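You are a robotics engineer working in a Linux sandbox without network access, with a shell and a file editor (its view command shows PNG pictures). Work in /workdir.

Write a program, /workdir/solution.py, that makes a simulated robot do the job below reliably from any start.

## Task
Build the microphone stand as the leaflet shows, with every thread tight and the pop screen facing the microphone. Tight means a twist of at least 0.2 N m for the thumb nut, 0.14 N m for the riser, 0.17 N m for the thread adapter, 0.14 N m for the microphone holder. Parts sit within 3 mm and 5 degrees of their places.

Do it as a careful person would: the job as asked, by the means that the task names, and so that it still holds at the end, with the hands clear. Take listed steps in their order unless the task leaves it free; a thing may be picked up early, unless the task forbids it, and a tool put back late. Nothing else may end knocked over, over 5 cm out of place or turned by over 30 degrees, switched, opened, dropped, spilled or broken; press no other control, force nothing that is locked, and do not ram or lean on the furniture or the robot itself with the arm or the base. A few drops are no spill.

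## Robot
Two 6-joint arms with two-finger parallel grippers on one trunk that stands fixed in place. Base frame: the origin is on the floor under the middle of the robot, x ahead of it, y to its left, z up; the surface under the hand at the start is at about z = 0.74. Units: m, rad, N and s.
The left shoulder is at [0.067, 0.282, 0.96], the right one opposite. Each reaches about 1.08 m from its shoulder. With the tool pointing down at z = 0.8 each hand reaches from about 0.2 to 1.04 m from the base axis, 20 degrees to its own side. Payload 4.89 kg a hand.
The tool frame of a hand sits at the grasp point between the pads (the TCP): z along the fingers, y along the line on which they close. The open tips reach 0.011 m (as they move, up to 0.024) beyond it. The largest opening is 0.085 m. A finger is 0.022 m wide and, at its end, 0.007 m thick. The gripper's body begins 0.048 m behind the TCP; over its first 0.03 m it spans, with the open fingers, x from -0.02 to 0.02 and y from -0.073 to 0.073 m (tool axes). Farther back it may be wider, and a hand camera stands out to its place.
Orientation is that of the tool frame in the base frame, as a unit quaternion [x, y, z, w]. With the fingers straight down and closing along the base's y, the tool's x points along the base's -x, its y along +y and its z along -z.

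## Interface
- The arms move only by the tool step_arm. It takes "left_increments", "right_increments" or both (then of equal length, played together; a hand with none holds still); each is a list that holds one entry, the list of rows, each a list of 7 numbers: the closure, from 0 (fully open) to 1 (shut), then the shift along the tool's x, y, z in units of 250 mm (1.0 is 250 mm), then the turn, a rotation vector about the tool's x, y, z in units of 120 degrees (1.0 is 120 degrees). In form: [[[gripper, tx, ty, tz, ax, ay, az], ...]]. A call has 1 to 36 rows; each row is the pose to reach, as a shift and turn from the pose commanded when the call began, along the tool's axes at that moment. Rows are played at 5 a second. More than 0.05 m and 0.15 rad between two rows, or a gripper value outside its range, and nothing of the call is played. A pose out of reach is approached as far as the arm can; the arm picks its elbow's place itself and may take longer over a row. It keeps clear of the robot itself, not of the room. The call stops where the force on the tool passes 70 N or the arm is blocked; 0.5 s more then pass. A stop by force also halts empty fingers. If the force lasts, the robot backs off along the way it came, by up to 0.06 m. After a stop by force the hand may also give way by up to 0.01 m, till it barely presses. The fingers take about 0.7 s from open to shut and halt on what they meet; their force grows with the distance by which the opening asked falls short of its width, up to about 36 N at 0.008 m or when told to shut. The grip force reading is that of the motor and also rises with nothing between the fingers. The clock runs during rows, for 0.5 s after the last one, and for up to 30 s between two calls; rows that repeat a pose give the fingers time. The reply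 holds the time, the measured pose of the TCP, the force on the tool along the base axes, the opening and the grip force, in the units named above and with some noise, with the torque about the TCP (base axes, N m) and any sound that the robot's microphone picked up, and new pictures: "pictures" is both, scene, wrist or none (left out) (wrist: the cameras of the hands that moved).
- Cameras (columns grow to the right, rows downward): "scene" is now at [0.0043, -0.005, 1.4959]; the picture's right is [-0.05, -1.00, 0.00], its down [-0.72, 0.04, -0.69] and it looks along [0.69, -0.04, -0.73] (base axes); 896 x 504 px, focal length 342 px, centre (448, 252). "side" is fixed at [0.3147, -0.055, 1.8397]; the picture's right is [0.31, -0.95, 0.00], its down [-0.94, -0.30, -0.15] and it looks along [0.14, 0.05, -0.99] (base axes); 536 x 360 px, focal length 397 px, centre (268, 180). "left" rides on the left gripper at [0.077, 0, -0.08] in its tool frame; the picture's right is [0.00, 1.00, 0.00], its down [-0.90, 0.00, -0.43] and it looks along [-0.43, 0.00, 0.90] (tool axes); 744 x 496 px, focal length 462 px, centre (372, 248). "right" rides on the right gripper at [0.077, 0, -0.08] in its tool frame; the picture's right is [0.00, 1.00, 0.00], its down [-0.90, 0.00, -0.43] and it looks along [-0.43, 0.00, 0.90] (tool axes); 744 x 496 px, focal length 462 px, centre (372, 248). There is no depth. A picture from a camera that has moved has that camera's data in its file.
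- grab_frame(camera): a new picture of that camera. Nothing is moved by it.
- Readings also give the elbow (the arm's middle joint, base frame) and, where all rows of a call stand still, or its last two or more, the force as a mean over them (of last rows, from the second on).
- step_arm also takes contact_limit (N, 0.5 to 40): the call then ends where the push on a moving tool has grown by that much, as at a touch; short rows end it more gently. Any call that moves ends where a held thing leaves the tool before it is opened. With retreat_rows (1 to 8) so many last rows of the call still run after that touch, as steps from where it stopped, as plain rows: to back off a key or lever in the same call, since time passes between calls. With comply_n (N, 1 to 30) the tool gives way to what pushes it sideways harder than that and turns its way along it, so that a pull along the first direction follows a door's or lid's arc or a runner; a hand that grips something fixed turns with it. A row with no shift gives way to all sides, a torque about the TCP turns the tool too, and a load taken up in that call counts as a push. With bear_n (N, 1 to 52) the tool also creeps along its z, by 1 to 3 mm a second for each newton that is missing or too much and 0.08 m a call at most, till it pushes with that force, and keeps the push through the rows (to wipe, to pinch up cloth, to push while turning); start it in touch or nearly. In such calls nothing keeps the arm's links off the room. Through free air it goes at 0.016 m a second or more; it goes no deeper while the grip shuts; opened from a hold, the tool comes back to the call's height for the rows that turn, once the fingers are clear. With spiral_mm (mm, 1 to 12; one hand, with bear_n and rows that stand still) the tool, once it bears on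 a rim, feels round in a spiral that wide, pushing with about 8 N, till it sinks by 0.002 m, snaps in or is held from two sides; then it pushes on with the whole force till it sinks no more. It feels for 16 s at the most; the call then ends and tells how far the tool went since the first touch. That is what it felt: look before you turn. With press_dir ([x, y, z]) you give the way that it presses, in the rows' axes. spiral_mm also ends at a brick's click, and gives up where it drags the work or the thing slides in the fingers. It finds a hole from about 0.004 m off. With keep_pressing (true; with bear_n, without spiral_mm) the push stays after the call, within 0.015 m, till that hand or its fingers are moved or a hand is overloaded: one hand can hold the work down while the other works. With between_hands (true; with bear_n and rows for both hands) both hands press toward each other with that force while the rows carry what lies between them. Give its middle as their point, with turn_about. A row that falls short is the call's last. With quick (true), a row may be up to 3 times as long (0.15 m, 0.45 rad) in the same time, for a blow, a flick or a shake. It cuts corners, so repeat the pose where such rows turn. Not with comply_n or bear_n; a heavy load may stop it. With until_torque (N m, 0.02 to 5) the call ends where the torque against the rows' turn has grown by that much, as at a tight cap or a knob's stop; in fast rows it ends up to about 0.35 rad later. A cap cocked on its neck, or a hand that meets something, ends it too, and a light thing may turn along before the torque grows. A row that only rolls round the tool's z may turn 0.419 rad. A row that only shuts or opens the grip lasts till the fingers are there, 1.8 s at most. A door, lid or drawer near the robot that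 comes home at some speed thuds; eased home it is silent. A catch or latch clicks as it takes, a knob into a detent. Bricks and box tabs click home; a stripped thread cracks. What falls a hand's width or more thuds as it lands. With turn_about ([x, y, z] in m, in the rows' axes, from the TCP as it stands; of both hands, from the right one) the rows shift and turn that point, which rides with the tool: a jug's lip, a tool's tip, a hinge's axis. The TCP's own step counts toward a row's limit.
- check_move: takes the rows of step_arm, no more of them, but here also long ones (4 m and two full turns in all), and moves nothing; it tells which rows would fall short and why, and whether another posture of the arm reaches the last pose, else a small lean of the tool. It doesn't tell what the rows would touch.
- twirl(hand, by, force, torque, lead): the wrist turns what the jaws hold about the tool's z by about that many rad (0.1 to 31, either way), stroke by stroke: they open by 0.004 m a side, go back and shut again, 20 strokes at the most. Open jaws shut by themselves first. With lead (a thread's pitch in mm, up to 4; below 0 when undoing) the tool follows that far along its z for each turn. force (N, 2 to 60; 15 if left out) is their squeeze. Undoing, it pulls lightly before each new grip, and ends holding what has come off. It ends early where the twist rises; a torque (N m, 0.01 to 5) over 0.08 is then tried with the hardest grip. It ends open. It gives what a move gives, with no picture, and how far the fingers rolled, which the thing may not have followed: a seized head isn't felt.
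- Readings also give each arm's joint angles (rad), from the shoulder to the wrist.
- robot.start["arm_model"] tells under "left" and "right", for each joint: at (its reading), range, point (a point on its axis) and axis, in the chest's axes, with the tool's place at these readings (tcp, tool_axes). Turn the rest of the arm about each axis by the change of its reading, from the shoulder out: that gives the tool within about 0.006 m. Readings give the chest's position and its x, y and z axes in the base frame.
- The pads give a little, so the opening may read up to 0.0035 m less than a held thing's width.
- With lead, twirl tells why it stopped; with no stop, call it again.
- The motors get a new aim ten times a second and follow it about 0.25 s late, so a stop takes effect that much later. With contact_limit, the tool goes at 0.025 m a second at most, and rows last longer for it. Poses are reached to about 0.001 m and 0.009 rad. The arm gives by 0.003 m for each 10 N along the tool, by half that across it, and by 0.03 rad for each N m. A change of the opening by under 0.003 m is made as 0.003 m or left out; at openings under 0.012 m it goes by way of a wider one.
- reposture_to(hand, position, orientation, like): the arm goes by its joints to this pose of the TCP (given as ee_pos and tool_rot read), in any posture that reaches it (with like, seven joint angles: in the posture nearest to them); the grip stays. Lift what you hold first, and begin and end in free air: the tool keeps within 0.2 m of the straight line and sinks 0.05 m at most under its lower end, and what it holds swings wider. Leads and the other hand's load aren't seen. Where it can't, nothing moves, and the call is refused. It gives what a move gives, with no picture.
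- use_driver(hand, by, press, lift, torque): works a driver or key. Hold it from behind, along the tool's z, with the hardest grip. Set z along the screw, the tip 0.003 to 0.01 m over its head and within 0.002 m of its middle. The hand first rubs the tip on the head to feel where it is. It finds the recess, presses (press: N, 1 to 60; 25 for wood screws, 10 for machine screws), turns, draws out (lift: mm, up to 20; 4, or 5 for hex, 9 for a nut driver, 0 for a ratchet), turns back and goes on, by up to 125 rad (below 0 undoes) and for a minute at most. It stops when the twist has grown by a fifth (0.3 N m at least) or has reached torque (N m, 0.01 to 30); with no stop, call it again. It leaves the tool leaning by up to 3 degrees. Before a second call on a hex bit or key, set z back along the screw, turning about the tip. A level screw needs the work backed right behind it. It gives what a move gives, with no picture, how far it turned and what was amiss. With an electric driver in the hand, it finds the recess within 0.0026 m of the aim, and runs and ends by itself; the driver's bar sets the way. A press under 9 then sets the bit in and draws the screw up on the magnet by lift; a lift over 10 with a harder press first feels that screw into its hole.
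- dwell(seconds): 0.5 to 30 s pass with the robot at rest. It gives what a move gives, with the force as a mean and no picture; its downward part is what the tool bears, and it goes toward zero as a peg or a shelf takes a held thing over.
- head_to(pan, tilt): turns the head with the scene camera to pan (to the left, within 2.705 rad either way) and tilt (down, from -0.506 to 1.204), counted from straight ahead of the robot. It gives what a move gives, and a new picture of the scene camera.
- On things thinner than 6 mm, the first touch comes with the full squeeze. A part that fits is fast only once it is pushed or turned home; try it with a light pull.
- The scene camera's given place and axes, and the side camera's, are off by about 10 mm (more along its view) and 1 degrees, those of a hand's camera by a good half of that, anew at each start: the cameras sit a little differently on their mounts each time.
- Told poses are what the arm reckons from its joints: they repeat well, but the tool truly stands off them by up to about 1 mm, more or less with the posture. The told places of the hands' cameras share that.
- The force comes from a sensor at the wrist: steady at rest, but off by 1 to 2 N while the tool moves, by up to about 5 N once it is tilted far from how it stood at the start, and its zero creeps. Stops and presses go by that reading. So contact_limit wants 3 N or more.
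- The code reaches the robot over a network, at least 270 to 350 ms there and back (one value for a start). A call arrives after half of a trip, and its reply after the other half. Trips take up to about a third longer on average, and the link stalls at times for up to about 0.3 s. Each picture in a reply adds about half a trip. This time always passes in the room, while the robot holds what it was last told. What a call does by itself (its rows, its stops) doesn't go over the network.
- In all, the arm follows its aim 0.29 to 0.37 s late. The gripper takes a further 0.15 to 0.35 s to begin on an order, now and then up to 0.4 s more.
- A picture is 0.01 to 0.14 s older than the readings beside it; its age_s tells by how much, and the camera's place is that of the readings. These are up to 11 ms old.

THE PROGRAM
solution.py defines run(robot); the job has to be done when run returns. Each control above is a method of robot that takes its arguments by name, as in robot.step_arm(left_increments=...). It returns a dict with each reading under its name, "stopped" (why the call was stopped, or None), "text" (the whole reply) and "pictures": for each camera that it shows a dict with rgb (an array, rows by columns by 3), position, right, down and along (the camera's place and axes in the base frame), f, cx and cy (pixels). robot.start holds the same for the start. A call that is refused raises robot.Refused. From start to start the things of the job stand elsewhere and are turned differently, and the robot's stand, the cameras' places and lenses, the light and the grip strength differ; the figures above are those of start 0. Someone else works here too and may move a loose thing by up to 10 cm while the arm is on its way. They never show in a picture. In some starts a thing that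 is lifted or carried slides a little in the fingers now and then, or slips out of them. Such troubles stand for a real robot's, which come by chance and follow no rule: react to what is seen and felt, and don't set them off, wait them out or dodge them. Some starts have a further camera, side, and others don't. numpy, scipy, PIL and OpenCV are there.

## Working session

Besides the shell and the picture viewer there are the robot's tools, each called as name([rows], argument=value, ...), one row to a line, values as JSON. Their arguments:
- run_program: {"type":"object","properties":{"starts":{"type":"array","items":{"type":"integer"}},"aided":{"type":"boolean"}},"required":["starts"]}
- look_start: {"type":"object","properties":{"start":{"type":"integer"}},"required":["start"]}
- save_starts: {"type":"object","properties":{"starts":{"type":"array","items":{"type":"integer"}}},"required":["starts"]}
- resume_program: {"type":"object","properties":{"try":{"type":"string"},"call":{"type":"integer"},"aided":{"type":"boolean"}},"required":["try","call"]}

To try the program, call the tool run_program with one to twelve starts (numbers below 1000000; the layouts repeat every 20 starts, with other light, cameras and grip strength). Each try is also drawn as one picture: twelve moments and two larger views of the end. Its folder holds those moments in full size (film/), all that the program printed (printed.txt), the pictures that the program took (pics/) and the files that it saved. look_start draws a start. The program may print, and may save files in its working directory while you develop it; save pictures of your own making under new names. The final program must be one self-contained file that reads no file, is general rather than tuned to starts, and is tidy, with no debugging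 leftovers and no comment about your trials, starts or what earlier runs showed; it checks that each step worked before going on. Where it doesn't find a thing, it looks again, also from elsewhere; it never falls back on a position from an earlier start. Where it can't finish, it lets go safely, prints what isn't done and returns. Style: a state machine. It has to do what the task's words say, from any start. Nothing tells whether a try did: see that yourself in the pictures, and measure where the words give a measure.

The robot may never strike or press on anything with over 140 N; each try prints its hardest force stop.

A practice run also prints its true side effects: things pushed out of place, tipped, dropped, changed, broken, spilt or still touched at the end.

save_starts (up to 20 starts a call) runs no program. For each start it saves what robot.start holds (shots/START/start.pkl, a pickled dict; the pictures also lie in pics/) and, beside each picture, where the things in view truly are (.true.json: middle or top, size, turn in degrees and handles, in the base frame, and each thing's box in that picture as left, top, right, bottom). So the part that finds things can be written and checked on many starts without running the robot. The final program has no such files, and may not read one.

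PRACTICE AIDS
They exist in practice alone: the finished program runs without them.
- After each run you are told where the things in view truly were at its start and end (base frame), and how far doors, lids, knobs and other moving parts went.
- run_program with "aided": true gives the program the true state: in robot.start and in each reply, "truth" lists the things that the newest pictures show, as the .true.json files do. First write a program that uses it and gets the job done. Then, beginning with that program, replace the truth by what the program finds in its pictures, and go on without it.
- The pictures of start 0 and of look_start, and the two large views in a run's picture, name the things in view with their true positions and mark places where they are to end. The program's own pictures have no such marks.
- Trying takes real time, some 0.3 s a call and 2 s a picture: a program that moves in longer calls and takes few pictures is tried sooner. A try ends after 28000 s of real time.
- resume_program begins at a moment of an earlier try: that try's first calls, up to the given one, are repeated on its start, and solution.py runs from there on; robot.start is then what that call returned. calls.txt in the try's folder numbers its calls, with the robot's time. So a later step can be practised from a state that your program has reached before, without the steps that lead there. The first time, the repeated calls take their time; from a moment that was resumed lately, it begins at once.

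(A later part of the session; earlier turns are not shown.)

```bash
cd /workdir && ls && wc -l src/*.py && cat src/a_geometry.py src/b_parts.py src/b_tool.py
```

```text
__pycache__
a.txt
an1.py
an10.py
an11.py
an12.py
an13.py
an14.py
an15.py
an16.py
an17.py
an18.py
an19.py
an2.py
an20.py
an3.py
an4.py
an5.py
an6.py
an7.py
an8.py
an9.py
b.txt
both.sh
build.py
c.txt
cal
cmp9.py
data.py
dbg1.py
dbg2.py
dbg3.py
dbg4.py
det.txt
dev_log.py
dev_rec.py
e1.py
e2.py
e3.py
ed.py
exp2.py
exp3.py
exp4.py
exp_1.py
exp_a.py
exp_base.py
grab.py
lib.py
m0.pkl
meas.py
mk.sh
mont.py
new
new.pkl
o1.txt
o2.txt
old.pkl
p.out
pics
plan.txt
prof.py
rd.py
replay.py
runs
sheet.py
shots
solution.py
src
src_v1
src_v2
start0
t1.py
t10.py
t2.py
t3.py
t4.py
t5.py
t6.py
t7.py
t8.py
t9.py
t_cal.py
t_det.py
t_kin.py
t_plan.py
truth.py
v
v.png
v1.py
v2.py
   288 src/a_geometry.py
   171 src/b_parts.py
    60 src/b_tool.py
   229 src/c_vision.py
   159 src/d_finding.py
   253 src/d_parts.py
   225 src/e_arms.py
   507 src/f_plans.py
   443 src/g_job.py
  2335 total
"""Builds the microphone stand of the leaflet with a two-armed robot.

The hand cameras are calibrated on the stand base, every part is found by fitting its shape to the
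pictures, and each leaflet step runs through the states find, pick, (stand up), mount and verify.
Lengths are in metres, except in the part drawings and gripper outlines, which are in millimetres.
"""
from collections import Counter
from dataclasses import dataclass, field
from enum import Enum, auto
from functools import cached_property
from itertools import chain, islice, product

import cv2
import numpy as np
from scipy.spatial import KDTree
from scipy.spatial.transform import Rotation

# ------------------------------------------------------------------------------------------------
# Geometry
# ------------------------------------------------------------------------------------------------

MM = 1e-3
DEG = np.pi / 180
EX, EY, UP = np.eye(3)
TOOL_DOWN = np.diag([-1.0, 1.0, -1.0])


def norm(v):
    return np.sqrt(np.einsum("...i,...i", v, v))


def unit(v):
    return v / np.maximum(norm(v), 1e-12)[..., None]


def wrap(angle, period=2 * np.pi):
    return (angle + period / 2) % period - period / 2


def angle_between(a, b):
    return np.arctan2(norm(np.cross(a, b)), np.dot(a, b))


def heading(v):
    return np.arctan2(v[1], v[0])


def level(azimuth):
    return np.array([np.cos(azimuth), np.sin(azimuth), 0.0])


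def turn(vector):
    """Rotation matrix of a rotation vector."""
    return cv2.Rodrigues(np.array(vector, float))[0]


def turn_vector(matrix):
    return Rotation.from_matrix(matrix).as_rotvec()


def swing(a, b):
    """The smallest rotation that takes direction a to direction b."""
    axis = np.cross(a, b)
    if norm(axis) < 1e-9:
        axis = np.cross(a, EX if abs(a[0]) < 0.9 else EY)
    return turn(unit(axis) * angle_between(a, b))


class Pose:
    """A rigid frame: origin p and axes in the columns of R."""

    def __init__(self, p=(0, 0, 0), R=np.eye(3)):
        self.p, self.R = np.array(p, float), np.array(R, float)

    def __matmul__(self, other):
        return Pose(self.R @ other.p + self.p, self.R @ other.R)

    @property
    def z(self):
        return self.R[:, 2]

    @property
    def tilt(self):
        return angle_between(self.z, UP)

    def inverse(self):
        return Pose(-self.R.T @ self.p, self.R.T)

    def to_world(self, points):
        return np.asarray(points) @ self.R.T + self.p

    def to_local(self, points):
        return (np.asarray(points) - self.p) @ self.R

    def shifted(self, offset):
        return Pose(self.p + offset, self.R)

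    def turned(self, rotation, about):
        return Pose(rotation @ (self.p - about) + about, rotation @ self.R)


def circle(radius, centre=(0, 0), start=0.0, stop=2 * np.pi, count=24):
    angles = np.linspace(start, stop, count, endpoint=stop - start < 2 * np.pi)
    return np.c_[np.cos(angles), np.sin(angles)] * radius + centre


def square(side, centre=(0, 0)):
    return np.array([(1, 1), (-1, 1), (-1, -1), (1, -1)]) * side / 2 + centre


# ------------------------------------------------------------------------------------------------
# Shapes: solids with the edges that a camera sees of them
# ------------------------------------------------------------------------------------------------

def fill(image, pixels, convex=False):
    corners = np.round(np.clip(pixels, -4000, 4000) * 8).astype(np.int32)
    cv2.fillPoly(image, [cv2.convexHull(corners) if convex else corners], 1, shift=3)


class Stencil:
    """Tells which points of a plane lie inside an outline with holes."""

    CELL = 0.1 * MM

    def __init__(self, outline, holes=()):
        self.low = outline.min(0) - 3 * self.CELL
        width, height = ((outline.max(0) - self.low) / self.CELL).astype(int) + 4
        image = np.zeros((height, width), np.uint8)
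        for value, loop in [(1, outline)] + [(0, hole) for hole in holes]:
            cv2.fillPoly(image, [np.round((loop - self.low) / self.CELL).astype(np.int32)], value)
        self.image = cv2.erode(image, np.ones((5, 5), np.uint8)) > 0

    def inside(self, a, b):
        column = np.clip(((a - self.low[0]) / self.CELL + 0.5).astype(int), 0, self.image.shape[1] - 1)
        row = np.clip(((b - self.low[1]) / self.CELL + 0.5).astype(int), 0, self.image.shape[0] - 1)
        return self.image[row, column]


def outward_normals(loop):
    """Normals of the sides of a counter-clockwise polygon."""
    along = unit(np.roll(loop, -1, 0) - loop)
    return np.c_[along[:, 1], -along[:, 0]]


class Lathe:
    """A body of revolution; its (radius, height) profile runs counter-clockwise."""

    def __init__(self, profile, frame=Pose()):
        self.profile, self.frame = np.array(profile, float) * MM, frame
        self.normals = outward_normals(self.profile)
        self.stencil = Stencil(np.where(self.profile[:, :1] > 0, self.profile, self.profile - [MM, 0]))
        self.rings = np.array([np.c_[circle(radius), np.full(24, height)] for radius, height in self.profile])

    def paint(self, image, project):
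        rings = project(self.frame.to_world(self.rings))
        for i in np.flatnonzero(self.normals[:, 0] > 0.1):
            fill(image, np.concatenate([rings[i], rings[(i + 1) % len(rings)]]), convex=True)

    def inside(self, points):
        return self.stencil.inside(np.hypot(points[..., 0], points[..., 1]), points[..., 2])

    def creases(self, spacing):
        """Rows of point, tangent and the normals of the two faces that meet there."""
        rows = []
        for i, (radius, height) in enumerate(self.profile):
            if radius > 0:
                ring = np.pad(circle(1.0, count=max(12, int(2 * np.pi * radius / spacing))), ((0, 0), (0, 1)))
                faces = [ring * n[0] + UP * n[1] for n in (self.normals[i - 1], self.normals[i])]
                rows.append(np.stack([ring * radius + UP * height, np.cross(UP, ring), *faces], 1))
        return np.concatenate(rows)

    def sides(self, spacing):
        """Rows of radius, height and normal along the outer walls."""
        rows = []
        for a, b, normal in zip(self.profile, np.roll(self.profile, -1, 0), self.normals):
            if normal[0] > 0.1 and a[0] + b[0] > 0:
                count = int(norm(b - a) / spacing + 0.5)
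                rows += [[*(a + (b - a) * (k + 0.5) / count), *normal] for k in range(count)]
        return np.array(rows).reshape(-1, 4)

    def skin(self, spacing):
        points = []
        for a, b in zip(self.profile, np.roll(self.profile, -1, 0)):
            for radius, height in np.linspace(a, b, int(norm(b - a) / spacing) + 1, endpoint=False):
                ring = circle(radius, count=int(2 * np.pi * radius / spacing) + 1)
                points.append(np.c_[ring, np.full(len(ring), height)])
        return np.concatenate(points)


class Prism:
    """A counter-clockwise outline with holes, drawn out between two heights."""

    def __init__(self, outline, bottom, top, holes=(), frame=Pose()):
        self.loops = [np.array(outline) * MM] + [np.array(hole)[::-1] * MM for hole in holes]
        self.bottom, self.top, self.frame = bottom * MM, top * MM, frame
        self.stencil = Stencil(self.loops[0], self.loops[1:])

    def paint(self, image, project):
        for height in np.linspace(self.bottom, self.top, 3):
            fill(image, project(self.frame.to_world(np.c_[self.loops[0], np.full(len(self.loops[0]), height)])))

    def inside(self, points):
        within = (points[..., 2] > self.bottom + 0.2 * MM) & (points[..., 2] < self.top - 0.2 * MM)
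        return within & self.stencil.inside(points[..., 0], points[..., 1])

    def creases(self, spacing):
        rows = []
        for loop in self.loops:
            normals = np.pad(outward_normals(loop), ((0, 0), (0, 1)))
            corners = np.pad(loop, ((0, 0), (0, 1)))
            for i, (a, b) in enumerate(zip(corners, np.roll(corners, -1, 0))):
                count = max(1, int(norm(b - a) / spacing))
                for k in range(count):
                    point = a + (b - a) * (k + 0.5) / count
                    rows.append([point + UP * self.top, unit(b - a), normals[i], UP])
                    rows.append([point + UP * self.bottom, unit(b - a), normals[i], -UP])
                if normals[i - 1] @ normals[i] < 0.5:
                    heights = np.arange(self.bottom + spacing, self.top - spacing / 2, spacing)
                    rows += [[a + UP * height, UP, normals[i - 1], normals[i]] for height in heights]
        return np.array(rows)

    def sides(self, spacing):
        return np.zeros((0, 4))

    def skin(self, spacing):
        low, high = self.loops[0].min(0), self.loops[0].max(0)
        x, y = np.meshgrid(*[np.arange(a + spacing / 2, b, spacing) for a, b in zip(low, high)])
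        face = np.stack([x, y, np.full_like(x, self.top)], -1)[self.stencil.inside(x, y)]
        return np.concatenate([face, self.creases(spacing)[:, 0]])


class Shape:
    """A rigid union of solids. Its origin is the middle of its underside, and its z points up."""

    def __init__(self, *solids, spacing=1.5 * MM):
        self.solids = solids
        self.round = all(isinstance(s, Lathe) and not s.frame.p.any() for s in solids)
        self.walls = [solid.sides(spacing) for solid in solids]
        creases = []
        for solid in solids:
            rows = solid.creases(spacing) @ solid.frame.R.T
            rows[:, 0] += solid.frame.p
            creases.append(rows)
        self.creases = np.concatenate(creases)
        self.skin = np.concatenate([s.frame.to_world(s.skin(2.5 * spacing)) for s in solids])
        self.height = self.skin[:, 2].max()
        self.radius = norm(self.skin[:, :2]).max()
        self.middle = UP * self.height / 2
        self.reach = norm(self.skin - self.middle).max()

    def inside(self, points):
        return np.any([solid.inside(solid.frame.to_local(points)) for solid in self.solids], 0)

    def hides(self, points, eye):
        """Which of the points this shape hides from the eye; all in the shape's own frame."""
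        rays = unit(eye - points)
        closest = np.einsum("ij,ij->i", self.middle - points, rays)
        miss = norm(points + rays * closest[:, None] - self.middle)
        near = np.flatnonzero((miss < self.reach) & (closest > -self.reach))
        hidden = np.zeros(len(points), bool)
        if len(near):
            half = np.sqrt(self.reach ** 2 - miss[near] ** 2)
            first, last = np.maximum(closest[near] - half, 0.5 * MM), closest[near] + half
            steps = first[:, None] + np.maximum(last - first, 0)[:, None] * np.linspace(0, 1, 36) ** 1.5
            hidden[near] = self.inside(points[near, None] + rays[near, None] * steps[..., None]).any(1)
        return hidden

    def edges(self, eye):
        """Points, tangents and weights of the edges that face the eye, hidden ones included."""
        point, tangent, first, second = self.creases.transpose(1, 0, 2)
        sight = unit(eye - point)
        facing = np.stack([np.einsum("ij,ij->i", sight, n) for n in (first, second)]) > 0
        bend = np.einsum("ij,ij->i", first, second)
        weight = np.where(facing[0] != facing[1], 1.0, (0.2 * (bend < 0.3) + 0.2 * (bend < 0.75)) * facing[0])
        parts = [(point[weight > 0], tangent[weight > 0], weight[weight > 0])]
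        for solid, wall in zip(self.solids, self.walls):
            local = solid.frame.to_local(eye)
            radius, height, outward, upward = wall.T
            cosine = (radius - upward * (local[2] - height) / outward) / max(norm(local[:2]), 1e-9)
            seen = np.abs(cosine) < 1
            for sign in (-1, 1):
                angle = heading(local) + sign * np.arccos(cosine[seen])
                ring = np.c_[np.cos(angle), np.sin(angle), np.zeros_like(angle)]
                rim = ring * radius[seen, None] + UP * height[seen, None]
                along = UP * outward[seen, None] - ring * upward[seen, None]
                parts.append((solid.frame.to_world(rim), along @ solid.frame.R.T, np.ones(len(rim))))
        return [np.concatenate(column) for column in zip(*parts)]


# ------------------------------------------------------------------------------------------------
# The kit, drawn in millimetres
# ------------------------------------------------------------------------------------------------

STUD_ANGLES = np.array([-30, 90, 210]) * DEG
STUDS = [level(angle) * 54 for angle in STUD_ANGLES]
SOCKET = np.array([0, -60, 0])  # for the pop screen, on the base
BLOCK = np.array([85, 30, 9])  # for the pop screen, on its tray
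TRAY_HEIGHT = 9 * MM
POST_HEIGHT = 16 * MM
BASE_HEIGHT = 20 * MM
ON_EDGE = turn(EX * np.pi / 2)


def at(x, y, z=0):
    return Pose(np.array([x, y, z]) * MM)


def rectangle(x0, x1, y0, y1):
    return np.array([(x1, y1), (x0, y1), (x0, y0), (x1, y0)])


def ring_shape(outer, inner, height, chamfer, lead):
    return Shape(Lathe([(inner + lead, 0), (outer - chamfer, 0), (outer, chamfer), (outer, height - chamfer),
                        (outer - chamfer, height), (inner + lead, height), (inner, height - lead), (inner, lead)]))


def socket():
    return Prism(square(18.8, SOCKET[:2]), 19, 36, [square(7.9, SOCKET[:2])])


def base_shape():
    disc = Lathe([(0, 2), (77.9, 2), (77.9, 16), (74, 19.9), (0, 19.9)])
    studs = [Lathe([(0, 19), (3.9, 19), (3.9, 61.6), (2.7, 62.8), (0, 62.8)], at(*stud)) for stud in STUDS]
    return Shape(disc, *studs, socket(), spacing=2 * MM)


def plate_shape():
    arm, hub = 12.1, 22.1
    root = np.arcsin(arm / hub)
    rim = []
    for angle, stud in zip(STUD_ANGLES, STUDS):
        rim.append(circle(arm, stud[:2], angle - np.pi / 2, angle + np.pi / 2, 16))
        rim.append(circle(hub, (0, 0), angle + root, angle + 120 * DEG - root, 8))
    boss = Lathe([(0, 5), (12.9, 5), (12.9, 19.2), (11.9, 20.2), (3.9, 20.2), (3.9, 26.9), (2.7, 28.1), (0, 28.1)])
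    return Shape(Prism(np.concatenate(rim), 0, 6, [circle(4.5, stud[:2], count=20) for stud in STUDS]), boss)


def pop_screen_shape():
    rod = Lathe([(0, 17), (2.9, 17), (2.9, 59.5), (5.8, 59.5), (6.8, 60.5), (6.8, 94), (5.8, 95), (2.9, 95),
                 (2.9, 165), (0, 165)])
    disc = Lathe([(0, -1), (30.5, -1), (30.5, -3), (33, -3), (33.9, -2.1), (33.9, 2.1), (33, 3), (30.5, 3), (30.5, 1),
                  (0, 1)], Pose(UP * 198 * MM, ON_EDGE))
    return Shape(Prism(square(7.4), 0, 18), rod, disc, spacing=1.8 * MM)


def peg(x, y, radius, height):
    return Lathe([(0, 8), (radius, 8), (radius, 8.4 + height), (radius - 0.6, 9 + height), (0, 9 + height)], at(x, y))


def post(x, y):
    return Lathe([(0, 8), (8, 8), (8, 16), (3.4, 16), (3.4, 19.4), (2.8, 20), (0, 20)], at(x, y))


def washer_tray_shape():
    pegs = [peg(x, y, 3.2, 6) for x in (-105, -50, 5) for y in (-95, -40, 90)]
    posts = [post(x, 25) for x in (-105, -50, 5)] + [post(*(level(a * DEG)[:2] * 54 + [70, 0])) for a in (0, 120, 240)]
    return Shape(Prism(rectangle(-135, 135, -130, 130), 0, 9), *pegs, *posts, spacing=2 * MM)


def tray_block():
    return Prism(square(18.3, BLOCK[:2]), 8, 26.2, [square(8, BLOCK[:2])])


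def collar_tray_shape():
    pegs = [peg(-95, -70, 3.8, 7), peg(-95, 70, 3.8, 7), peg(-20, 70, 6.7, 6), post(-95, 0)]
    cup = Lathe([(12.8, 8), (18.8, 8), (18.8, 24), (17.8, 25), (12.8, 25)], at(-20, 0))
    return Shape(Prism(rectangle(-135, 135, -110, 110), 0, 9), *pegs, cup, tray_block(), spacing=2 * MM)


SHAPES = {
    "base": base_shape(),
    "socket": Shape(socket()),
    "block": Shape(tray_block()),
    "bush": ring_shape(11, 4.4, 12.1, 1.3, 1.3),
    "plate": plate_shape(),
    "washer": ring_shape(12, 4.4, 4, 0.5, 0.5),
    "nut": Shape(Lathe([(4.1, 0), (8.3, 0), (8.3, 4.6), (13.1, 4.6), (13.6, 5.1), (13.6, 14.5), (13.1, 15), (4.1, 15)])),
    "riser": Shape(Lathe([(4, 0), (11, 0), (11, 7), (11.3, 8), (11.3, 30), (11, 31), (11, 37.8), (4.6, 37.8),
                          (4.6, 50.6), (3.2, 52), (0, 52), (0, 12), (4, 12)])),
    "collar": ring_shape(14.9, 5.2, 5.2, 0.8, 1),
    "adapter": Shape(Lathe([(4.8, 0), (10.5, 0), (11.2, 0.7), (11.2, 17), (10.2, 18), (7.8, 18), (7.8, 23.8), (6.5, 25.1),
                            (0, 25.1), (0, 12), (4.8, 12)])),
    "holder": Shape(Lathe([(8, 0), (12.3, 0), (12.3, 8.3), (16, 14), (16, 36.8), (13.6, 36.8), (12.4, 35.6),
                           (12.4, 13.7), (0, 13.7), (0, 10), (8, 10)])),
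    "microphone": Shape(Lathe([(0, 0), (11.8, 0), (11.8, 54), (17, 67.6), (17, 89.8), (13.6, 96.2), (0, 99)]),
                        spacing=2 * MM),
    "windscreen": Shape(Lathe([(17, 0), (23.8, 0), (24.8, 1), (24.8, 29.3), (20.7, 37), (12.6, 42.5), (0, 44), (0, 29),
                               (17, 29)]), spacing=2 * MM),
    "pop screen": pop_screen_shape(),
    "washer tray": washer_tray_shape(),
    "collar tray": collar_tray_shape(),
    "leaflet": Shape(Prism(rectangle(0, 297, -210, 210), -4, 0, frame=Pose(UP * 4 * MM, turn(-EY * 61 * DEG))),
                     Prism(rectangle(5, 150, -210, 210), 0, 4), spacing=5 * MM),
}


@dataclass(frozen=True)
class Part:
    """How a kind of part looks and is handled, in millimetres."""

    tone: str
    width: float  # between the fingers
    band: tuple  # the heights between which it has that width
    tips: tuple  # heights of the finger tips for a grip from above, best first
    reversible: bool = False
    torque: float = 0.0  # N m to which its thread is tightened
    pitch: float = 0.0
    squeeze: float = 8  # how far the opening asked falls short of its width
    symmetry: int = 24  # how many of its turns about the upright are tried; all are alike

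    @property
    def flat(self):
        """Whether it is so thin that it falls flat by itself when it is let go aslant."""
        return self.band[1] < 5


PARTS = {
    "bush": Part("red", 22, (1.3, 10.8), (3, 5, 7), reversible=True, squeeze=3.5),
    "plate": Part("grey", 26, (7, 19), (8, 11, 14), symmetry=3),
    "washer": Part("grey", 24, (0.5, 3.5), (-1.5, 0.8), reversible=True),
    "nut": Part("brass", 27, (5, 14.5), (4, 6.5, 9), torque=0.3, pitch=1.25),
    "riser": Part("grey", 22.6, (8, 30), (14, 19, 24), torque=0.22, pitch=1.25),
    "collar": Part("blue", 30, (0.8, 4.4), (-1.5, 0.8), reversible=True),
    "adapter": Part("brass", 22.4, (1, 17), (4, 7, 10), torque=0.26, pitch=1.59),
    "holder": Part("grey", 32, (14, 36.8), (15, 20, 26), torque=0.22, pitch=0.94),
    "microphone": Part("grey", 34, (67.6, 89.8), (66, 72, 78)),
    "windscreen": Part("blue", 50, (1, 29), (12, 16, 20), squeeze=5),
    "pop screen": Part("grey", 6.5, (164, 232), (210, 198), symmetry=2),
}
POP_BY_SLEEVE = Part("grey", 13.6, (61, 94), ())


@dataclass(frozen=True, eq=False)
class Step:
    """One part of the leaflet's steps, in millimetres."""

    kind: str
    seat: np.ndarray  # where its underside ends up, in the frame of the base
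    entry: float  # how far above its seat it meets what it goes on


def on_studs(kind, height, entry):
    return [Step(kind, stud + UP * height, entry) for stud in STUDS]


STEPS = [
    *on_studs("bush", 20, 43),
    Step("plate", UP * 32, 31),
    *on_studs("bush", 38, 25),
    *on_studs("washer", 50, 13),
    *on_studs("nut", 54, 7.5),
    Step("riser", UP * 52, 4.9),
    Step("collar", UP * 90, 14),
    Step("adapter", UP * 95, 4.8),
    Step("holder", UP * 113, 2.8),
    Step("microphone", UP * 127.3, 23),
    Step("windscreen", UP * 197, 29),
    Step("pop screen", SOCKET + UP * 20, 16),
]


# ------------------------------------------------------------------------------------------------
# The gripper's outline
# ------------------------------------------------------------------------------------------------

FULL_OPENING = 85.2 * MM
CAMERA_IN_TOOL = Pose([0.077, 0, -0.08], turn(-EY * 25.46 * DEG) @ turn(UP * 90 * DEG))


def tip_reach(gap):
    """How far the finger tips reach beyond the TCP at this opening."""
    return np.sqrt((57.5 * MM) ** 2 - (gap / 2 - 5.7 * MM) ** 2) - 33 * MM


def gripper_boxes(gap):
    """Low and high corners, in the tool frame, of boxes that enclose the hand; the pads come first."""
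    half, tip = gap / 2 / MM, tip_reach(gap) / MM
    finger = [((-6.5, half, tip - 10), (6.5, half + 7.5, tip)),
              ((-11, half, tip - 38), (11, half + 7.5, tip - 1.5)),
              ((-9, half + 5, tip - 40), (9, half + 17, tip - 11)),
              ((-21, half, tip - 62), (21, half + 34, tip - 36))]
    boxes = []
    for low, high in finger:
        boxes += [(low, high), ((low[0], -high[1], low[2]), (high[0], -low[1], high[2]))]
    span = 66 + half / 4
    boxes += [((-12, -half - 47, -60), (12, half + 47, -38)), ((-24, -span, -100), (24, span, -46)),
              ((-58, -43, -150), (45, 43, -78)), ((40, -26, -128), (108, 26, -66))]
    return np.array(boxes) * MM


def box_corners(boxes):
    return np.stack([boxes[:, picks, (0, 1, 2)] for picks in product((0, 1), repeat=3)], 1)


def box_distances(boxes, points):
    """For each box, the signed distance to the nearest of the points."""
    along = np.ascontiguousarray(points.T)
    excess = np.maximum(boxes[:, 0, :, None] - along, along - boxes[:, 1, :, None])
    outside = np.sqrt((np.maximum(excess, 0) ** 2).sum(1))
    return (outside + np.minimum(excess.max(1), 0)).min(1, initial=np.inf)


def segment_distance(a, b, points):
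    share = np.clip((points - a) @ (b - a) / ((b - a) @ (b - a)), 0, 1)
    return norm(points - a - share[:, None] * (b - a)).min(initial=np.inf)


def pads_shape():
    """The ends of the open fingers, in the tool frame."""
    tip, half = tip_reach(FULL_OPENING) / MM, FULL_OPENING / 2 / MM
    face = np.concatenate([[(11, tip - 13)], circle(4.85, (6.15, tip - 4.85), 0, np.pi / 2, 5),
                           circle(4.85, (-6.15, tip - 4.85), np.pi / 2, np.pi, 5), [(-11, tip - 13)]])
    shape = Shape(*[Prism(face, *sorted(side * np.array([half + 0.1, half + 6.6])), frame=Pose(R=ON_EDGE))
                    for side in (-1, 1)], spacing=MM)
    shape.creases = shape.creases[shape.creases[:, 0, 2] > (tip - 11) * MM]
    return shape


SHAPES["pads"] = pads_shape()
```

```bash
cd /workdir && cat src/e_arms.py
```

```text
# ------------------------------------------------------------------------------------------------
# The arms
# ------------------------------------------------------------------------------------------------

ROLL_LIMIT = 2.85
FIRST_TURN = 2.9  # by which a thread is started before the fingers let go of it


class Trouble(Exception):
    """A move or a step didn't go as planned."""


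class Linkage:
    """Where an arm's links are for a pose of its tool, with the elbow up and the wrist above the hand."""

    def __init__(self, model, chest, side):
        points = np.array(model["point"]) + chest
        self.side, self.shoulder = side, points[0]
        across = np.array(model["axis"][1])
        self.upper = norm(np.cross(points[3] - points[1], across))
        self.fore = norm(np.cross(points[4] - points[3], across))
        self.offset = abs((points[5] - points[0]) @ across)
        self.wrist = norm(points[5] - points[4])
        self.neck = abs((points[6] - points[5]) @ model["axis"][5])
        self.hand = abs((np.array(model["tcp"]) + chest - points[5]) @ model["axis"][6])

    def wrist_axes(self, position, pointing):
        """The wrist's centre, the elbow's axis and the direction from which the hand's roll is counted."""
        centre = position - pointing * self.hand
        out = centre - self.shoulder
        azimuth = heading(out) + self.side * np.arcsin(self.offset / max(norm(out[:2]), self.offset))
        across = level(azimuth + np.pi / 2)
        return centre, across, unit(np.cross(pointing, across))

    def roll(self, tool):
        zero = self.wrist_axes(tool.p, tool.z)[2]
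        return np.arctan2(np.cross(zero, -tool.R[:, 0]) @ tool.z, zero @ -tool.R[:, 0])

    def tool(self, position, pointing, roll):
        x = -turn(pointing * roll) @ self.wrist_axes(position, pointing)[2]
        return Pose(position, np.c_[x, np.cross(pointing, x), pointing])

    def links(self, tool):
        """The arm as capsules (end, end, radius) from the hand up, or None where it can't take the pose."""
        centre, across, zero = self.wrist_axes(tool.p, tool.z)
        outward = across * self.side
        second = centre - zero * self.neck
        first = second + outward * self.wrist
        line = first - self.shoulder - outward * (self.wrist - self.offset)
        span = norm(line)
        if not 0.24 < span < 0.992 * (self.upper + self.fore) or abs(tool.z @ across) > 0.9:
            return None
        along = (span ** 2 + self.upper ** 2 - self.fore ** 2) / (2 * span)
        elbow = self.shoulder + unit(line) * along + np.cross(unit(line), across) * np.sqrt(self.upper ** 2 - along ** 2)
        return [(tool.p - tool.z * 0.18, centre - tool.z * 0.025, 0.052),
                (centre, second - zero * 0.025, 0.052),
                (second, first + outward * 0.04, 0.056),
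                (first, elbow, 0.054),
                (elbow + outward * 0.01, elbow - outward * 0.16, 0.068),
                (elbow - outward * self.offset, self.shoulder - outward * self.offset, 0.066)]

    def raised(self, tool, height):
        """The pose straight above this one, as near to that height as the arm reaches."""
        for z in np.arange(height, tool.p[2], -0.01):
            if self.links(Pose([*tool.p[:2], z], tool.R)):
                return Pose([*tool.p[:2], z], tool.R)
        return tool

    def hull(self, tool):
        """Points on the surface of the arm and of its open hand."""
        ways = unit(np.array([way for way in product((-1.0, 0, 1), repeat=3) if any(way)]))
        rings = [centre + ways * radius for a, b, radius in self.links(tool)
                 for centre in np.linspace(a, b, 2 + int(norm(b - a) / 0.06))]
        return np.concatenate(rings + [tool.to_world(box_corners(gripper_boxes(FULL_OPENING)).reshape(-1, 3))])

    def between(self, start, goal, shares):
        """Poses on the straight way from start to goal, rolling the way that the wrist allows."""
        rolls = self.roll(start), self.roll(goal)
        return [self.tool(start.p + (goal.p - start.p) * s, unit(start.z + (goal.z - start.z) * s),
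                          rolls[0] + (rolls[1] - rolls[0]) * s) for s in shares]

    def distance(self, start, goal):
        """The shift and the turn on the way from start to goal."""
        poses = self.between(start, goal, np.linspace(0, 1, 5))
        return norm(goal.p - start.p), sum(norm(turn_vector(a.R.T @ b.R)) for a, b in zip(poses, poses[1:]))


class Arm:
    """One arm with its gripper and camera."""

    ROWS_PER_CALL = 34

    def __init__(self, robot, name):
        self.robot, self.name = robot, name
        side = 1 if name == "left" else -1
        self.linkage = Linkage(robot.start["arm_model"][name], np.array(robot.start["chest position"]), side)
        self.park = self.linkage.tool(np.array([0.3, 0.32 * side, 1.2]), -UP, 0.0)
        self.keep_out = np.zeros((0, 3))  # the other arm in its park
        self.camera = Camera()
        self.reply = robot.start
        self.bias = np.zeros(3)  # of the position read, from the one that goes with the pictures
        self.aim = self.pose
        self.opening = self.gap
        self.load = None  # the part held, in the tool frame
        self.part = None  # how it is held

    def reading(self, name):
        return self.reply[f"{self.name}_{name}"]

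    @property
    def pose(self):
        return Pose(self.reading("ee_pos") - self.bias, Rotation.from_quat(self.reading("tool_rot")).as_matrix())

    @property
    def gap(self):
        return self.reading("finger_gap")

    def holds(self):
        """Whether the fingers, told to close, have halted on the part."""
        return self.opening + MM < self.gap and -4.5 < self.gap / MM - self.part.width < 2

    def call(self, control, **arguments):
        try:
            self.reply = getattr(self.robot, control)(**arguments)
        except self.robot.Refused as refusal:
            raise Trouble(f"the {self.name} arm refused a move: {refusal}") from refusal
        return self.reply["stopped"]

    def play(self, poses, pictures="none", **options):
        """Plays one call of rows; returns why it was stopped, if it was."""
        closure = float(np.clip(1 - self.opening / FULL_OPENING, 0, 1))
        steps = [self.aim.inverse() @ pose for pose in poses]
        rows = [[closure, *(step.p / 0.25).tolist(), *(turn_vector(step.R) / (120 * DEG)).tolist()] for step in steps]
        stopped = self.call("step_arm", pictures=pictures, **{f"{self.name}_increments": [rows]}, **options)
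        self.aim = self.pose if stopped else poses[-1]
        if self.load and not self.holds():
            raise Trouble(f"the {self.load.kind} has slipped out of the fingers")
        return stopped

    def follow(self, waypoints, pace, repeats, picture=False, **options):
        """Plays eased straight moves whose longest step is pace; returns why they were stopped, if they were."""
        rows = []
        for start, goal in zip([self.aim, *waypoints], waypoints):
            shift, rotation = self.linkage.distance(start, goal)
            count = int(np.ceil(1.3 * max(shift / pace, rotation / 0.13))) + (shift > 2 * MM or rotation > 0.01)
            time = np.arange(1, count + 1) / max(count, 1)
            rows += self.linkage.between(start, goal, time - 0.3 * np.sin(2 * np.pi * time) / (2 * np.pi))
        rows += [waypoints[-1]] * repeats
        stopped = None
        while rows and not stopped:
            turns = np.cumsum([norm(turn_vector(a.R.T @ b.R)) for a, b in zip([self.aim] + rows, rows)])
            count = min(self.ROWS_PER_CALL, int(np.searchsorted(turns, 2.9)))
            batch, rows = rows[:count], rows[count:]
            stopped = self.play(batch, "wrist" if picture and not rows else "none", **options)
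        return stopped

    def travel(self, *waypoints, pace=0.044, picture=False):
        """Moves through free air."""
        stopped = self.follow(waypoints, pace, 2 if picture else 1, picture)
        if stopped:
            raise Trouble(f"the {self.name} arm was stopped: {stopped}")
        miss = self.aim.inverse() @ self.pose
        if norm(miss.p) > 2.5 * MM or norm(turn_vector(miss.R)) > 0.015:
            self.aim = self.pose
            if norm(miss.p) > 15 * MM or norm(turn_vector(miss.R)) > 0.06:
                raise Trouble(f"the {self.name} arm fell short of its goal")

    def feel(self, *waypoints, limit=5.0, pace=4 * MM):
        """Moves slowly; returns whether it stopped at a touch."""
        return bool(self.follow(waypoints, pace, 1, contact_limit=limit))

    def touch_down(self):
        """Rests the finger tips lightly on the floor just below them, or they would ride over a flat part."""
        if self.feel(self.aim.shifted(-UP * 4 * MM), limit=4, pace=1.5 * MM):
            self.play([self.aim.shifted(-UP * 0.7 * MM)] * 2)

    def grip(self, opening):
        self.opening = float(np.clip(opening, 0, FULL_OPENING))
        self.play([self.aim] * 3)

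    def squeeze(self):
        self.grip((self.part.width - self.part.squeeze) * MM)

    def release(self, play):
        """Lets go of the load, opening this much wider than it is."""
        self.load = None
        self.grip(self.part.width * MM + play)

    def seek(self, radius):
        """Bears down lightly and circles, so that the foot of the load can sink into a hole nearby."""
        start, foot = self.aim, (self.aim @ self.load.pose).p
        rows = [start.turned(turn(UP * 0.05 * np.sin(5 * np.pi * s)), foot).shifted(level(8 * np.pi * s) * radius * s)
                for s in np.linspace(0, 1, 33)]
        self.play(rows + [start] * 2, bear_n=max(2.0 + self.reading("force")[2], 1.0), press_dir=(-start.R[2]).tolist())
        self.aim = Pose([*start.p[:2], self.pose.p[2]], start.R)

    def screw(self, axis, angle):
        """Turns the hand clockwise about an upright axis, bearing on it lightly and following a thread."""
        start = self.aim.shifted(-UP * 0.5 * MM)
        angles = np.r_[np.linspace(0, angle, int(angle / 0.12) + 2), angle]
        lead = -UP * self.part.pitch * MM / (2 * np.pi)
        self.play([start.turned(turn(-UP * a), axis).shifted(lead * a) for a in angles], until_torque=0.1)

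    def is_held_down(self):
        """Tries a light pull."""
        start, height = self.aim, self.pose.p[2]
        self.play([start.shifted(UP * 2 * MM)] * 3)
        rise = self.pose.p[2] - height
        self.play([start])
        return rise < 0.8 * MM

    def twirl(self):
        """Screws on, stroke by stroke; returns how far the fingers rolled and whether the torque was reached."""
        stopped = self.call("twirl", hand=self.name, by=20.0, lead=self.part.pitch, torque=self.part.torque)
        self.aim, self.opening = self.pose, self.gap
        return self.reply["fingers rolled"], "torque asked" in (stopped or "")

    def view(self):
        """The picture that came with the last move, or else a new one; the hand must be at rest in free air."""
        if self.name not in (self.reply.get("pictures") or {}):
            self.play([self.aim] * 2, "wrist")
        view = View(self.reply["pictures"][self.name], self.camera, self.gap)
        self.bias, self.aim = self.reading("ee_pos") - view.tool.p, view.tool
        return view
```

```bash
cd /workdir && sed -n 1,270p src/f_plans.py
```

```text
# ------------------------------------------------------------------------------------------------
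# The scene, and the planning of grips and ways in it
# ------------------------------------------------------------------------------------------------

MOST_LEAN = 62 * DEG
SEATED = 2.5 * MM


@dataclass
class Scene:
    """What is known to be on the bench."""

    bench: Bench
    base: Thing
    fixtures: dict
    loose: list = field(default_factory=list)
    done: int = 0  # how many of the steps are done
    failed: list = field(default_factory=list)  # poses of the hand at which a grip has failed
    column: Pose = field(default_factory=Pose)  # how the plate, with all that it carries, sits off the base's middle

    def seated(self, step):
        frame = self.base.pose if step.seat[:2].any() else self.base.pose @ self.column
        return Thing(step.kind, frame @ Pose(step.seat * MM))

    def in_block(self, quarters):
        """The pose of the pop screen in the block on its tray."""
        return self.fixtures["collar tray"].pose @ Pose(BLOCK * MM, turn(UP * quarters * np.pi / 2))

    @property
    def stand(self):
        return [self.base] + [self.seated(step) for step in STEPS[:self.done]]

    @property
    def things(self):
        return self.stand + list(self.fixtures.values()) + self.loose

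    @property
    def needed(self):
        return Counter(step.kind for step in STEPS[self.done:])

    @property
    def missing(self):
        return self.needed - Counter(thing.kind for thing in self.loose)

    def floor(self, points):
        """The height of the bench, a tray or the base under each point."""
        height = BASE_HEIGHT * (norm(points[..., :2] - self.base.pose.p[:2]) < 76 * MM)
        for tray in (self.fixtures[kind] for kind in TRAYS):
            local = np.abs(tray.pose.to_local(points)[..., :2])
            height = np.maximum(height, TRAY_HEIGHT * (local < tray.shape.solids[0].loops[0].max(0)).all(-1))
        return self.bench.height + height

    def sight_base(self, views, others=(), search=False):
        """Fits the base to the views, near its last place or after a search; returns whether they show it."""
        start = Pose([*self.base.pose.p[:2], self.bench.height], self.base.pose.R)
        base = find_base(views, start.p, (0.15, 0.15), STEPS[:self.done]) if search else Thing("base", start)
        if base is None:
            return False
        for shift, yaw in [(0.01, 0.1)] * (2 * search) + [(0.002, 0.01)]:
            hiding = [Thing(step.kind, base.pose @ Pose(step.seat * MM)) for step in STEPS[:self.done]] + list(others)
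            fit_pose(views, base, hiding, (10, 6, 4, 3, 2, 2), (shift, shift, 0.0007, *LEVEL, yaw))
        base.match = agreement(views, base, hiding)[0]
        if base.match < 0.45:
            return False
        self.base = base
        for plate in (thing for thing in hiding if thing.kind == "plate" and thing not in others):
            fit_pose(views, plate, hiding, (4, 3, 2, 2), (0.0004, 0.0004, 1e-4, *LEVEL, 0.01))
            self.column = Pose(base.pose.to_local(plate.pose.p) * [1, 1, 0])
        return True

    def sight_block(self, view, load):
        """Corrects the place of the pop screen's tray by a close view of its block."""
        tray = self.fixtures["collar tray"]
        block = fit_pose([view], Thing("block", tray.pose), [load], slack=(0.001, 0.001, 1e-4, *LEVEL, 0.003))
        tray.pose = block.pose

    def sight_loose(self, view, thing):
        """Fits a loose part to a close view; returns whether that shows it."""
        others = self.things
        height, tilt = (1e-4, LEVEL[0]) if thing.standing else (0.001, 0.06)
        fit_pose([view], thing, others, (10, 7, 5, 3, 2, 2), (0.003, 0.003, height, tilt, tilt, 0.05))
        return agreement([view], thing, others)[0] > 0.45 * thing.match and tone_share(view, thing, others) > 0.3

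    def sight_seated(self, views, step):
        """A step's part on or above its seat as the views show it, or None where they don't show it."""
        fits, others, seat = [], self.things, self.seated(step).pose
        for rise in np.arange(0, step.entry + 3, 3) * MM:
            thing = Thing(step.kind, seat.shifted(UP * rise))
            if step.kind == "pop screen":
                thing = fit_socketed(views, thing.pose, others)
            else:
                fit_pose(views, thing, others, (5, 3, 2, 2), (0.0003, 0.0003, 0.002, 0.003, 0.003, 0.01))
            match, offset = agreement(views, thing, others)[0], thing.pose.p - seat.p
            if match > 0.3 and tone_share(views[-1], thing, others) > 0.4 and norm(offset[:2]) < 4 * MM:
                fits.append((match + 0.12 * (abs(offset[2]) < SEATED), thing))
        return max(fits, key=lambda fit: fit[0])[1] if fits else None

    def take_in(self, views, centre):
        """Brings the scene up to date with views of the region around the centre."""
        if agreement(views, self.base, self.things)[1] > 250 and not self.sight_base(views, self.loose):
            self.sight_base(views, search=True)
        for kind in TRAYS:
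            tray = self.fixtures[kind]
            if norm(tray.pose.p - centre) < 0.12:
                self.fixtures[kind] = find_tray(views, kind, tray.pose.p, (0.12, 0.12)) or tray
        unseen, found, things = [], [], self.things
        for thing in self.loose:
            match, expected = agreement(views, thing, things)
            if expected < 25 or np.abs(thing.middle - centre)[:2].max() > SURVEY_RANGE - 0.02:
                unseen.append(thing)
            elif match > 0.75 * thing.match:
                found.append(thing)
        self.loose = found + unseen
        if self.missing["pop screen"]:
            fits = [fit_socketed(views, self.in_block(quarters), self.things) for quarters in (0, 1)]
            pop = max(fits, key=lambda thing: thing.match)
            if pop.match < 0.45:
                pop = find_pop_screen(views, self.bench, self.things, centre)
            if pop:
                found.append(pop)
                self.loose.append(pop)
        found += find_parts(views, self.needed, self.bench, self.things, centre)
        self.keep_best(found, unseen)
        if self.missing and any(thing not in self.loose for thing in found):
            self.keep_best(found + find_parts(views, self.missing, self.bench, self.things, centre), unseen)

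    def keep_best(self, found, unseen):
        """Keeps as many loose parts of each kind as are still needed; the rest were taken for the wrong kind."""
        ranked = sorted(found + unseen, key=lambda thing: 0.1 * (thing in unseen) - thing.match)
        self.loose = [thing for kind, count in self.needed.items()
                      for thing in [each for each in ranked if each.kind == kind][:count]]


def fit_socketed(views, pose, others):
    """The pop screen in a socket at about this pose, leaning as far as the socket's play allows."""
    fits = []
    for x, y in product((0, -1.5, 1.5), repeat=2):
        thing = Thing("pop screen", pose @ Pose(R=turn(np.array([x, y, 0]) * DEG)))
        fit_pose(views, thing, others, (8, 5, 3, 2, 2), (0.001, 0.001, 0.001, 0.01, 0.01, 0.05))
        match, expected = agreement(views, thing, others)
        thing.match = match * (expected > 60)
        fits.append(thing)
    return max(fits, key=lambda thing: thing.match)


def sight_load(view, load):
    """The part in the hand, in the tool frame, as the view shows it: it may have slid or tipped between the pads."""
    def fitted(offset, across, along, tip=0.05):
        thing = Thing(load.kind, view.tool @ load.pose.shifted(np.array(offset) * MM))
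        slack = across * MM, MM, along * MM, 0.2 * tip, tip, 0.03
        fit_pose([view], thing, (), (8, 5, 3, 3, 2, 2), slack, view.tool.R)
        return Thing(load.kind, view.tool.inverse() @ thing.pose, agreement([view], thing)[0])

    def shift(fit):
        """How far the point between the pads has moved, in millimetres."""
        return fit.pose.to_world(load.pose.to_local(pinch)) / MM - pinch / MM

    def belief(fit):
        """One view hardly tells a slide along the fingers from one across them; the former is likelier."""
        x, _, z = np.abs(shift(fit))
        return fit.match - 0.15 * np.clip(x - 0.5, 0, 0.5) - 0.02 * (z > 0.6)

    pinch, fits = UP * 0.015, []
    for offsets, across, along in (([(0, 0, 0)], 2, 0.3), (product([0], [0], (-2.5, 1.5, 4, 7)), 0.2, 3),
                                   (product((-3, 0, 3), [0], (0, 3, 7)), 2, 2)):
        fits += [(fitted(offset, across, along), across, along) for offset in offsets]
        best, across, along = max(fits, key=lambda fit: belief(fit[0]))
        if best.match > 0.5 and (load.kind == "pop screen" or abs(shift(best)[0]) < 0.65):
            break
    if angle_between(best.pose.z, load.pose.z) * load.shape.reach < 1.5 * MM:
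        best = fitted((best.middle - load.middle) / MM, across, along, LEVEL[0])
    return best if best.match > 0.3 else load


class Space:
    """The room that the scene, the wall beside the bench and the other arm leave to an arm."""

    PLENTY = 12 * MM
    MARGINS = np.array([1.5] * 4 + [2.5] * 4 + [4, 4, 6, 6]) * MM  # for each of the hand's boxes
    LINK_MARGIN = 12 * MM

    def __init__(self, scene, arm, without=()):
        self.scene, self.linkage = scene, arm.linkage
        points = np.concatenate([thing.skin for thing in scene.things if thing not in without])
        flush = [scene.floor(points + way * 4 * MM) > points[:, 2] - MM for way in (EX, -EX, EY, -EY)]
        self.things = points[~np.all(flush, 0)]
        self.points = np.concatenate([self.things, arm.keep_out])
        high = self.points[self.points[:, 2] > scene.bench.height + 0.04]
        self.high = high[np.unique(np.round(high / (10 * MM)), axis=0, return_index=True)[1]]
        self.movable = [thing for thing in scene.loose if thing not in without and thing.kind != "pop screen"]
        self.wall = scene.bench.high[1] + 12 * MM

    @cached_property
    def plan_view(self):
        return KDTree(self.things[:, :2])

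    def clearance(self, points):
        """How far each of the points is from the nearest thing, as seen from above."""
        return self.plan_view.query(points[:, :2])[0]

    def room(self, tool, gap, load=None):
        """By how much the arm clears everything beyond its margins, at most PLENTY; negative where it doesn't."""
        links = self.linkage.links(tool)
        if links is None:
            return -np.inf
        boxes, margins = gripper_boxes(gap), self.MARGINS
        if load is not None:
            boxes, margins = np.concatenate([boxes, [[load.skin.min(0), load.skin.max(0)]]]), np.r_[margins, 0]
        corners = tool.to_world(box_corners(boxes))
        above = (corners[..., 2] - self.scene.floor(corners)).min(1)
        ends = np.array([[min(a[2], b[2]) - radius, max(a[1], b[1]) + radius] for a, b, radius in links])
        if ((above < margins - MM).any() or ends[:, 0].min() < self.scene.bench.height + 0.035
                or max(corners[..., 1].max(), ends[:, 1].max()) > self.wall):
            return -np.inf
        local = tool.to_local(self.points)
        near = ((local > boxes.min((0, 1)) - 2 * self.PLENTY) & (local < boxes.max((0, 1)) + 2 * self.PLENTY)).all(1)
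        hand = (box_distances(boxes, local[near]) - margins).min()
        high = self.high[self.high[:, 2] > ends[:, 0].min() - self.LINK_MARGIN - self.PLENTY]
        arm = min(segment_distance(a, b, high) - radius for a, b, radius in links) - self.LINK_MARGIN
        return min(hand, arm, self.PLENTY)

    def least_room(self, poses, gap, load=None, too_little=-MM):
        least = self.PLENTY
        for pose in poses:
            least = min(least, self.room(pose, gap, load))
            if least < too_little:
                break
        return least

    def shaft(self, tool, gap):
        """The room for going straight up from a pose that the wrist must be able to roll to."""
        if abs(self.linkage.roll(tool)) > ROLL_LIMIT:
            return -np.inf
        poses = chain((tool.shifted(UP * rise) for rise in (0, 0.008, 0.02, 0.045)),
                      (self.linkage.raised(tool, tool.p[2] + rise) for rise in (0.075, 0.11, 0.16)))
        return self.least_room(poses, gap)

    def way(self, waypoints):
        """Poses at short steps along the straight ways between the waypoints."""
        for start, goal in zip(waypoints, waypoints[1:]):
            shift, rotation = self.linkage.distance(start, goal)
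            yield from self.linkage.between(start, goal, np.linspace(0, 1, 3 + int(shift / 0.02 + rotation / 0.15)))

    def route(self, start, goal, gap, load=None):
        """Waypoints up, across and down, as low as is safe even if a loose part nearby has been moved."""
        line = np.linspace(start.p, goal.p, 12)[:, :2]
        tops = [thing.skin[:, 2].max() for thing in self.movable if norm(line - thing.middle[:2]).min() < 0.2]
        body = np.concatenate([box_corners(gripper_boxes(gap)).reshape(-1, 3)] + ([load.skin] if load else []))
        hang = max(-(body @ pose.R[2]).min() for pose in (start, goal))
        lowest = max(tops + [self.scene.bench.height + 0.04]) + 0.015 + hang
        heights = np.arange(lowest, max(lowest, 1.2) + 0.05, 0.025)
        detours = [np.zeros(3)] + [way * length for length in (0.1, 0.2) for way in (-EX, EX, EY, -EY)]
        best, best_room = None, -MM
        for height, detour in sorted(product(heights, detours), key=lambda each: each[0] + norm(each[1])):
            waypoints = [self.linkage.raised(pose, height) for pose in (start, goal)]
            if detour.any():
                half = self.linkage.between(*waypoints, [0.5])[0]
                position = np.r_[half.p[:2], max(height, half.p[2])] + detour
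                waypoints.insert(1, self.linkage.tool(position, half.z, self.linkage.roll(half)))
            room = self.least_room(self.way(waypoints), gap, load, best_room + MM)
            if room > best_room + MM:
                best, best_room = waypoints + [goal], room
            if best_room > self.PLENTY - 2 * MM:
                break
        if best is None:
            raise Trouble("there is no clear way for the arm")
        return best
```

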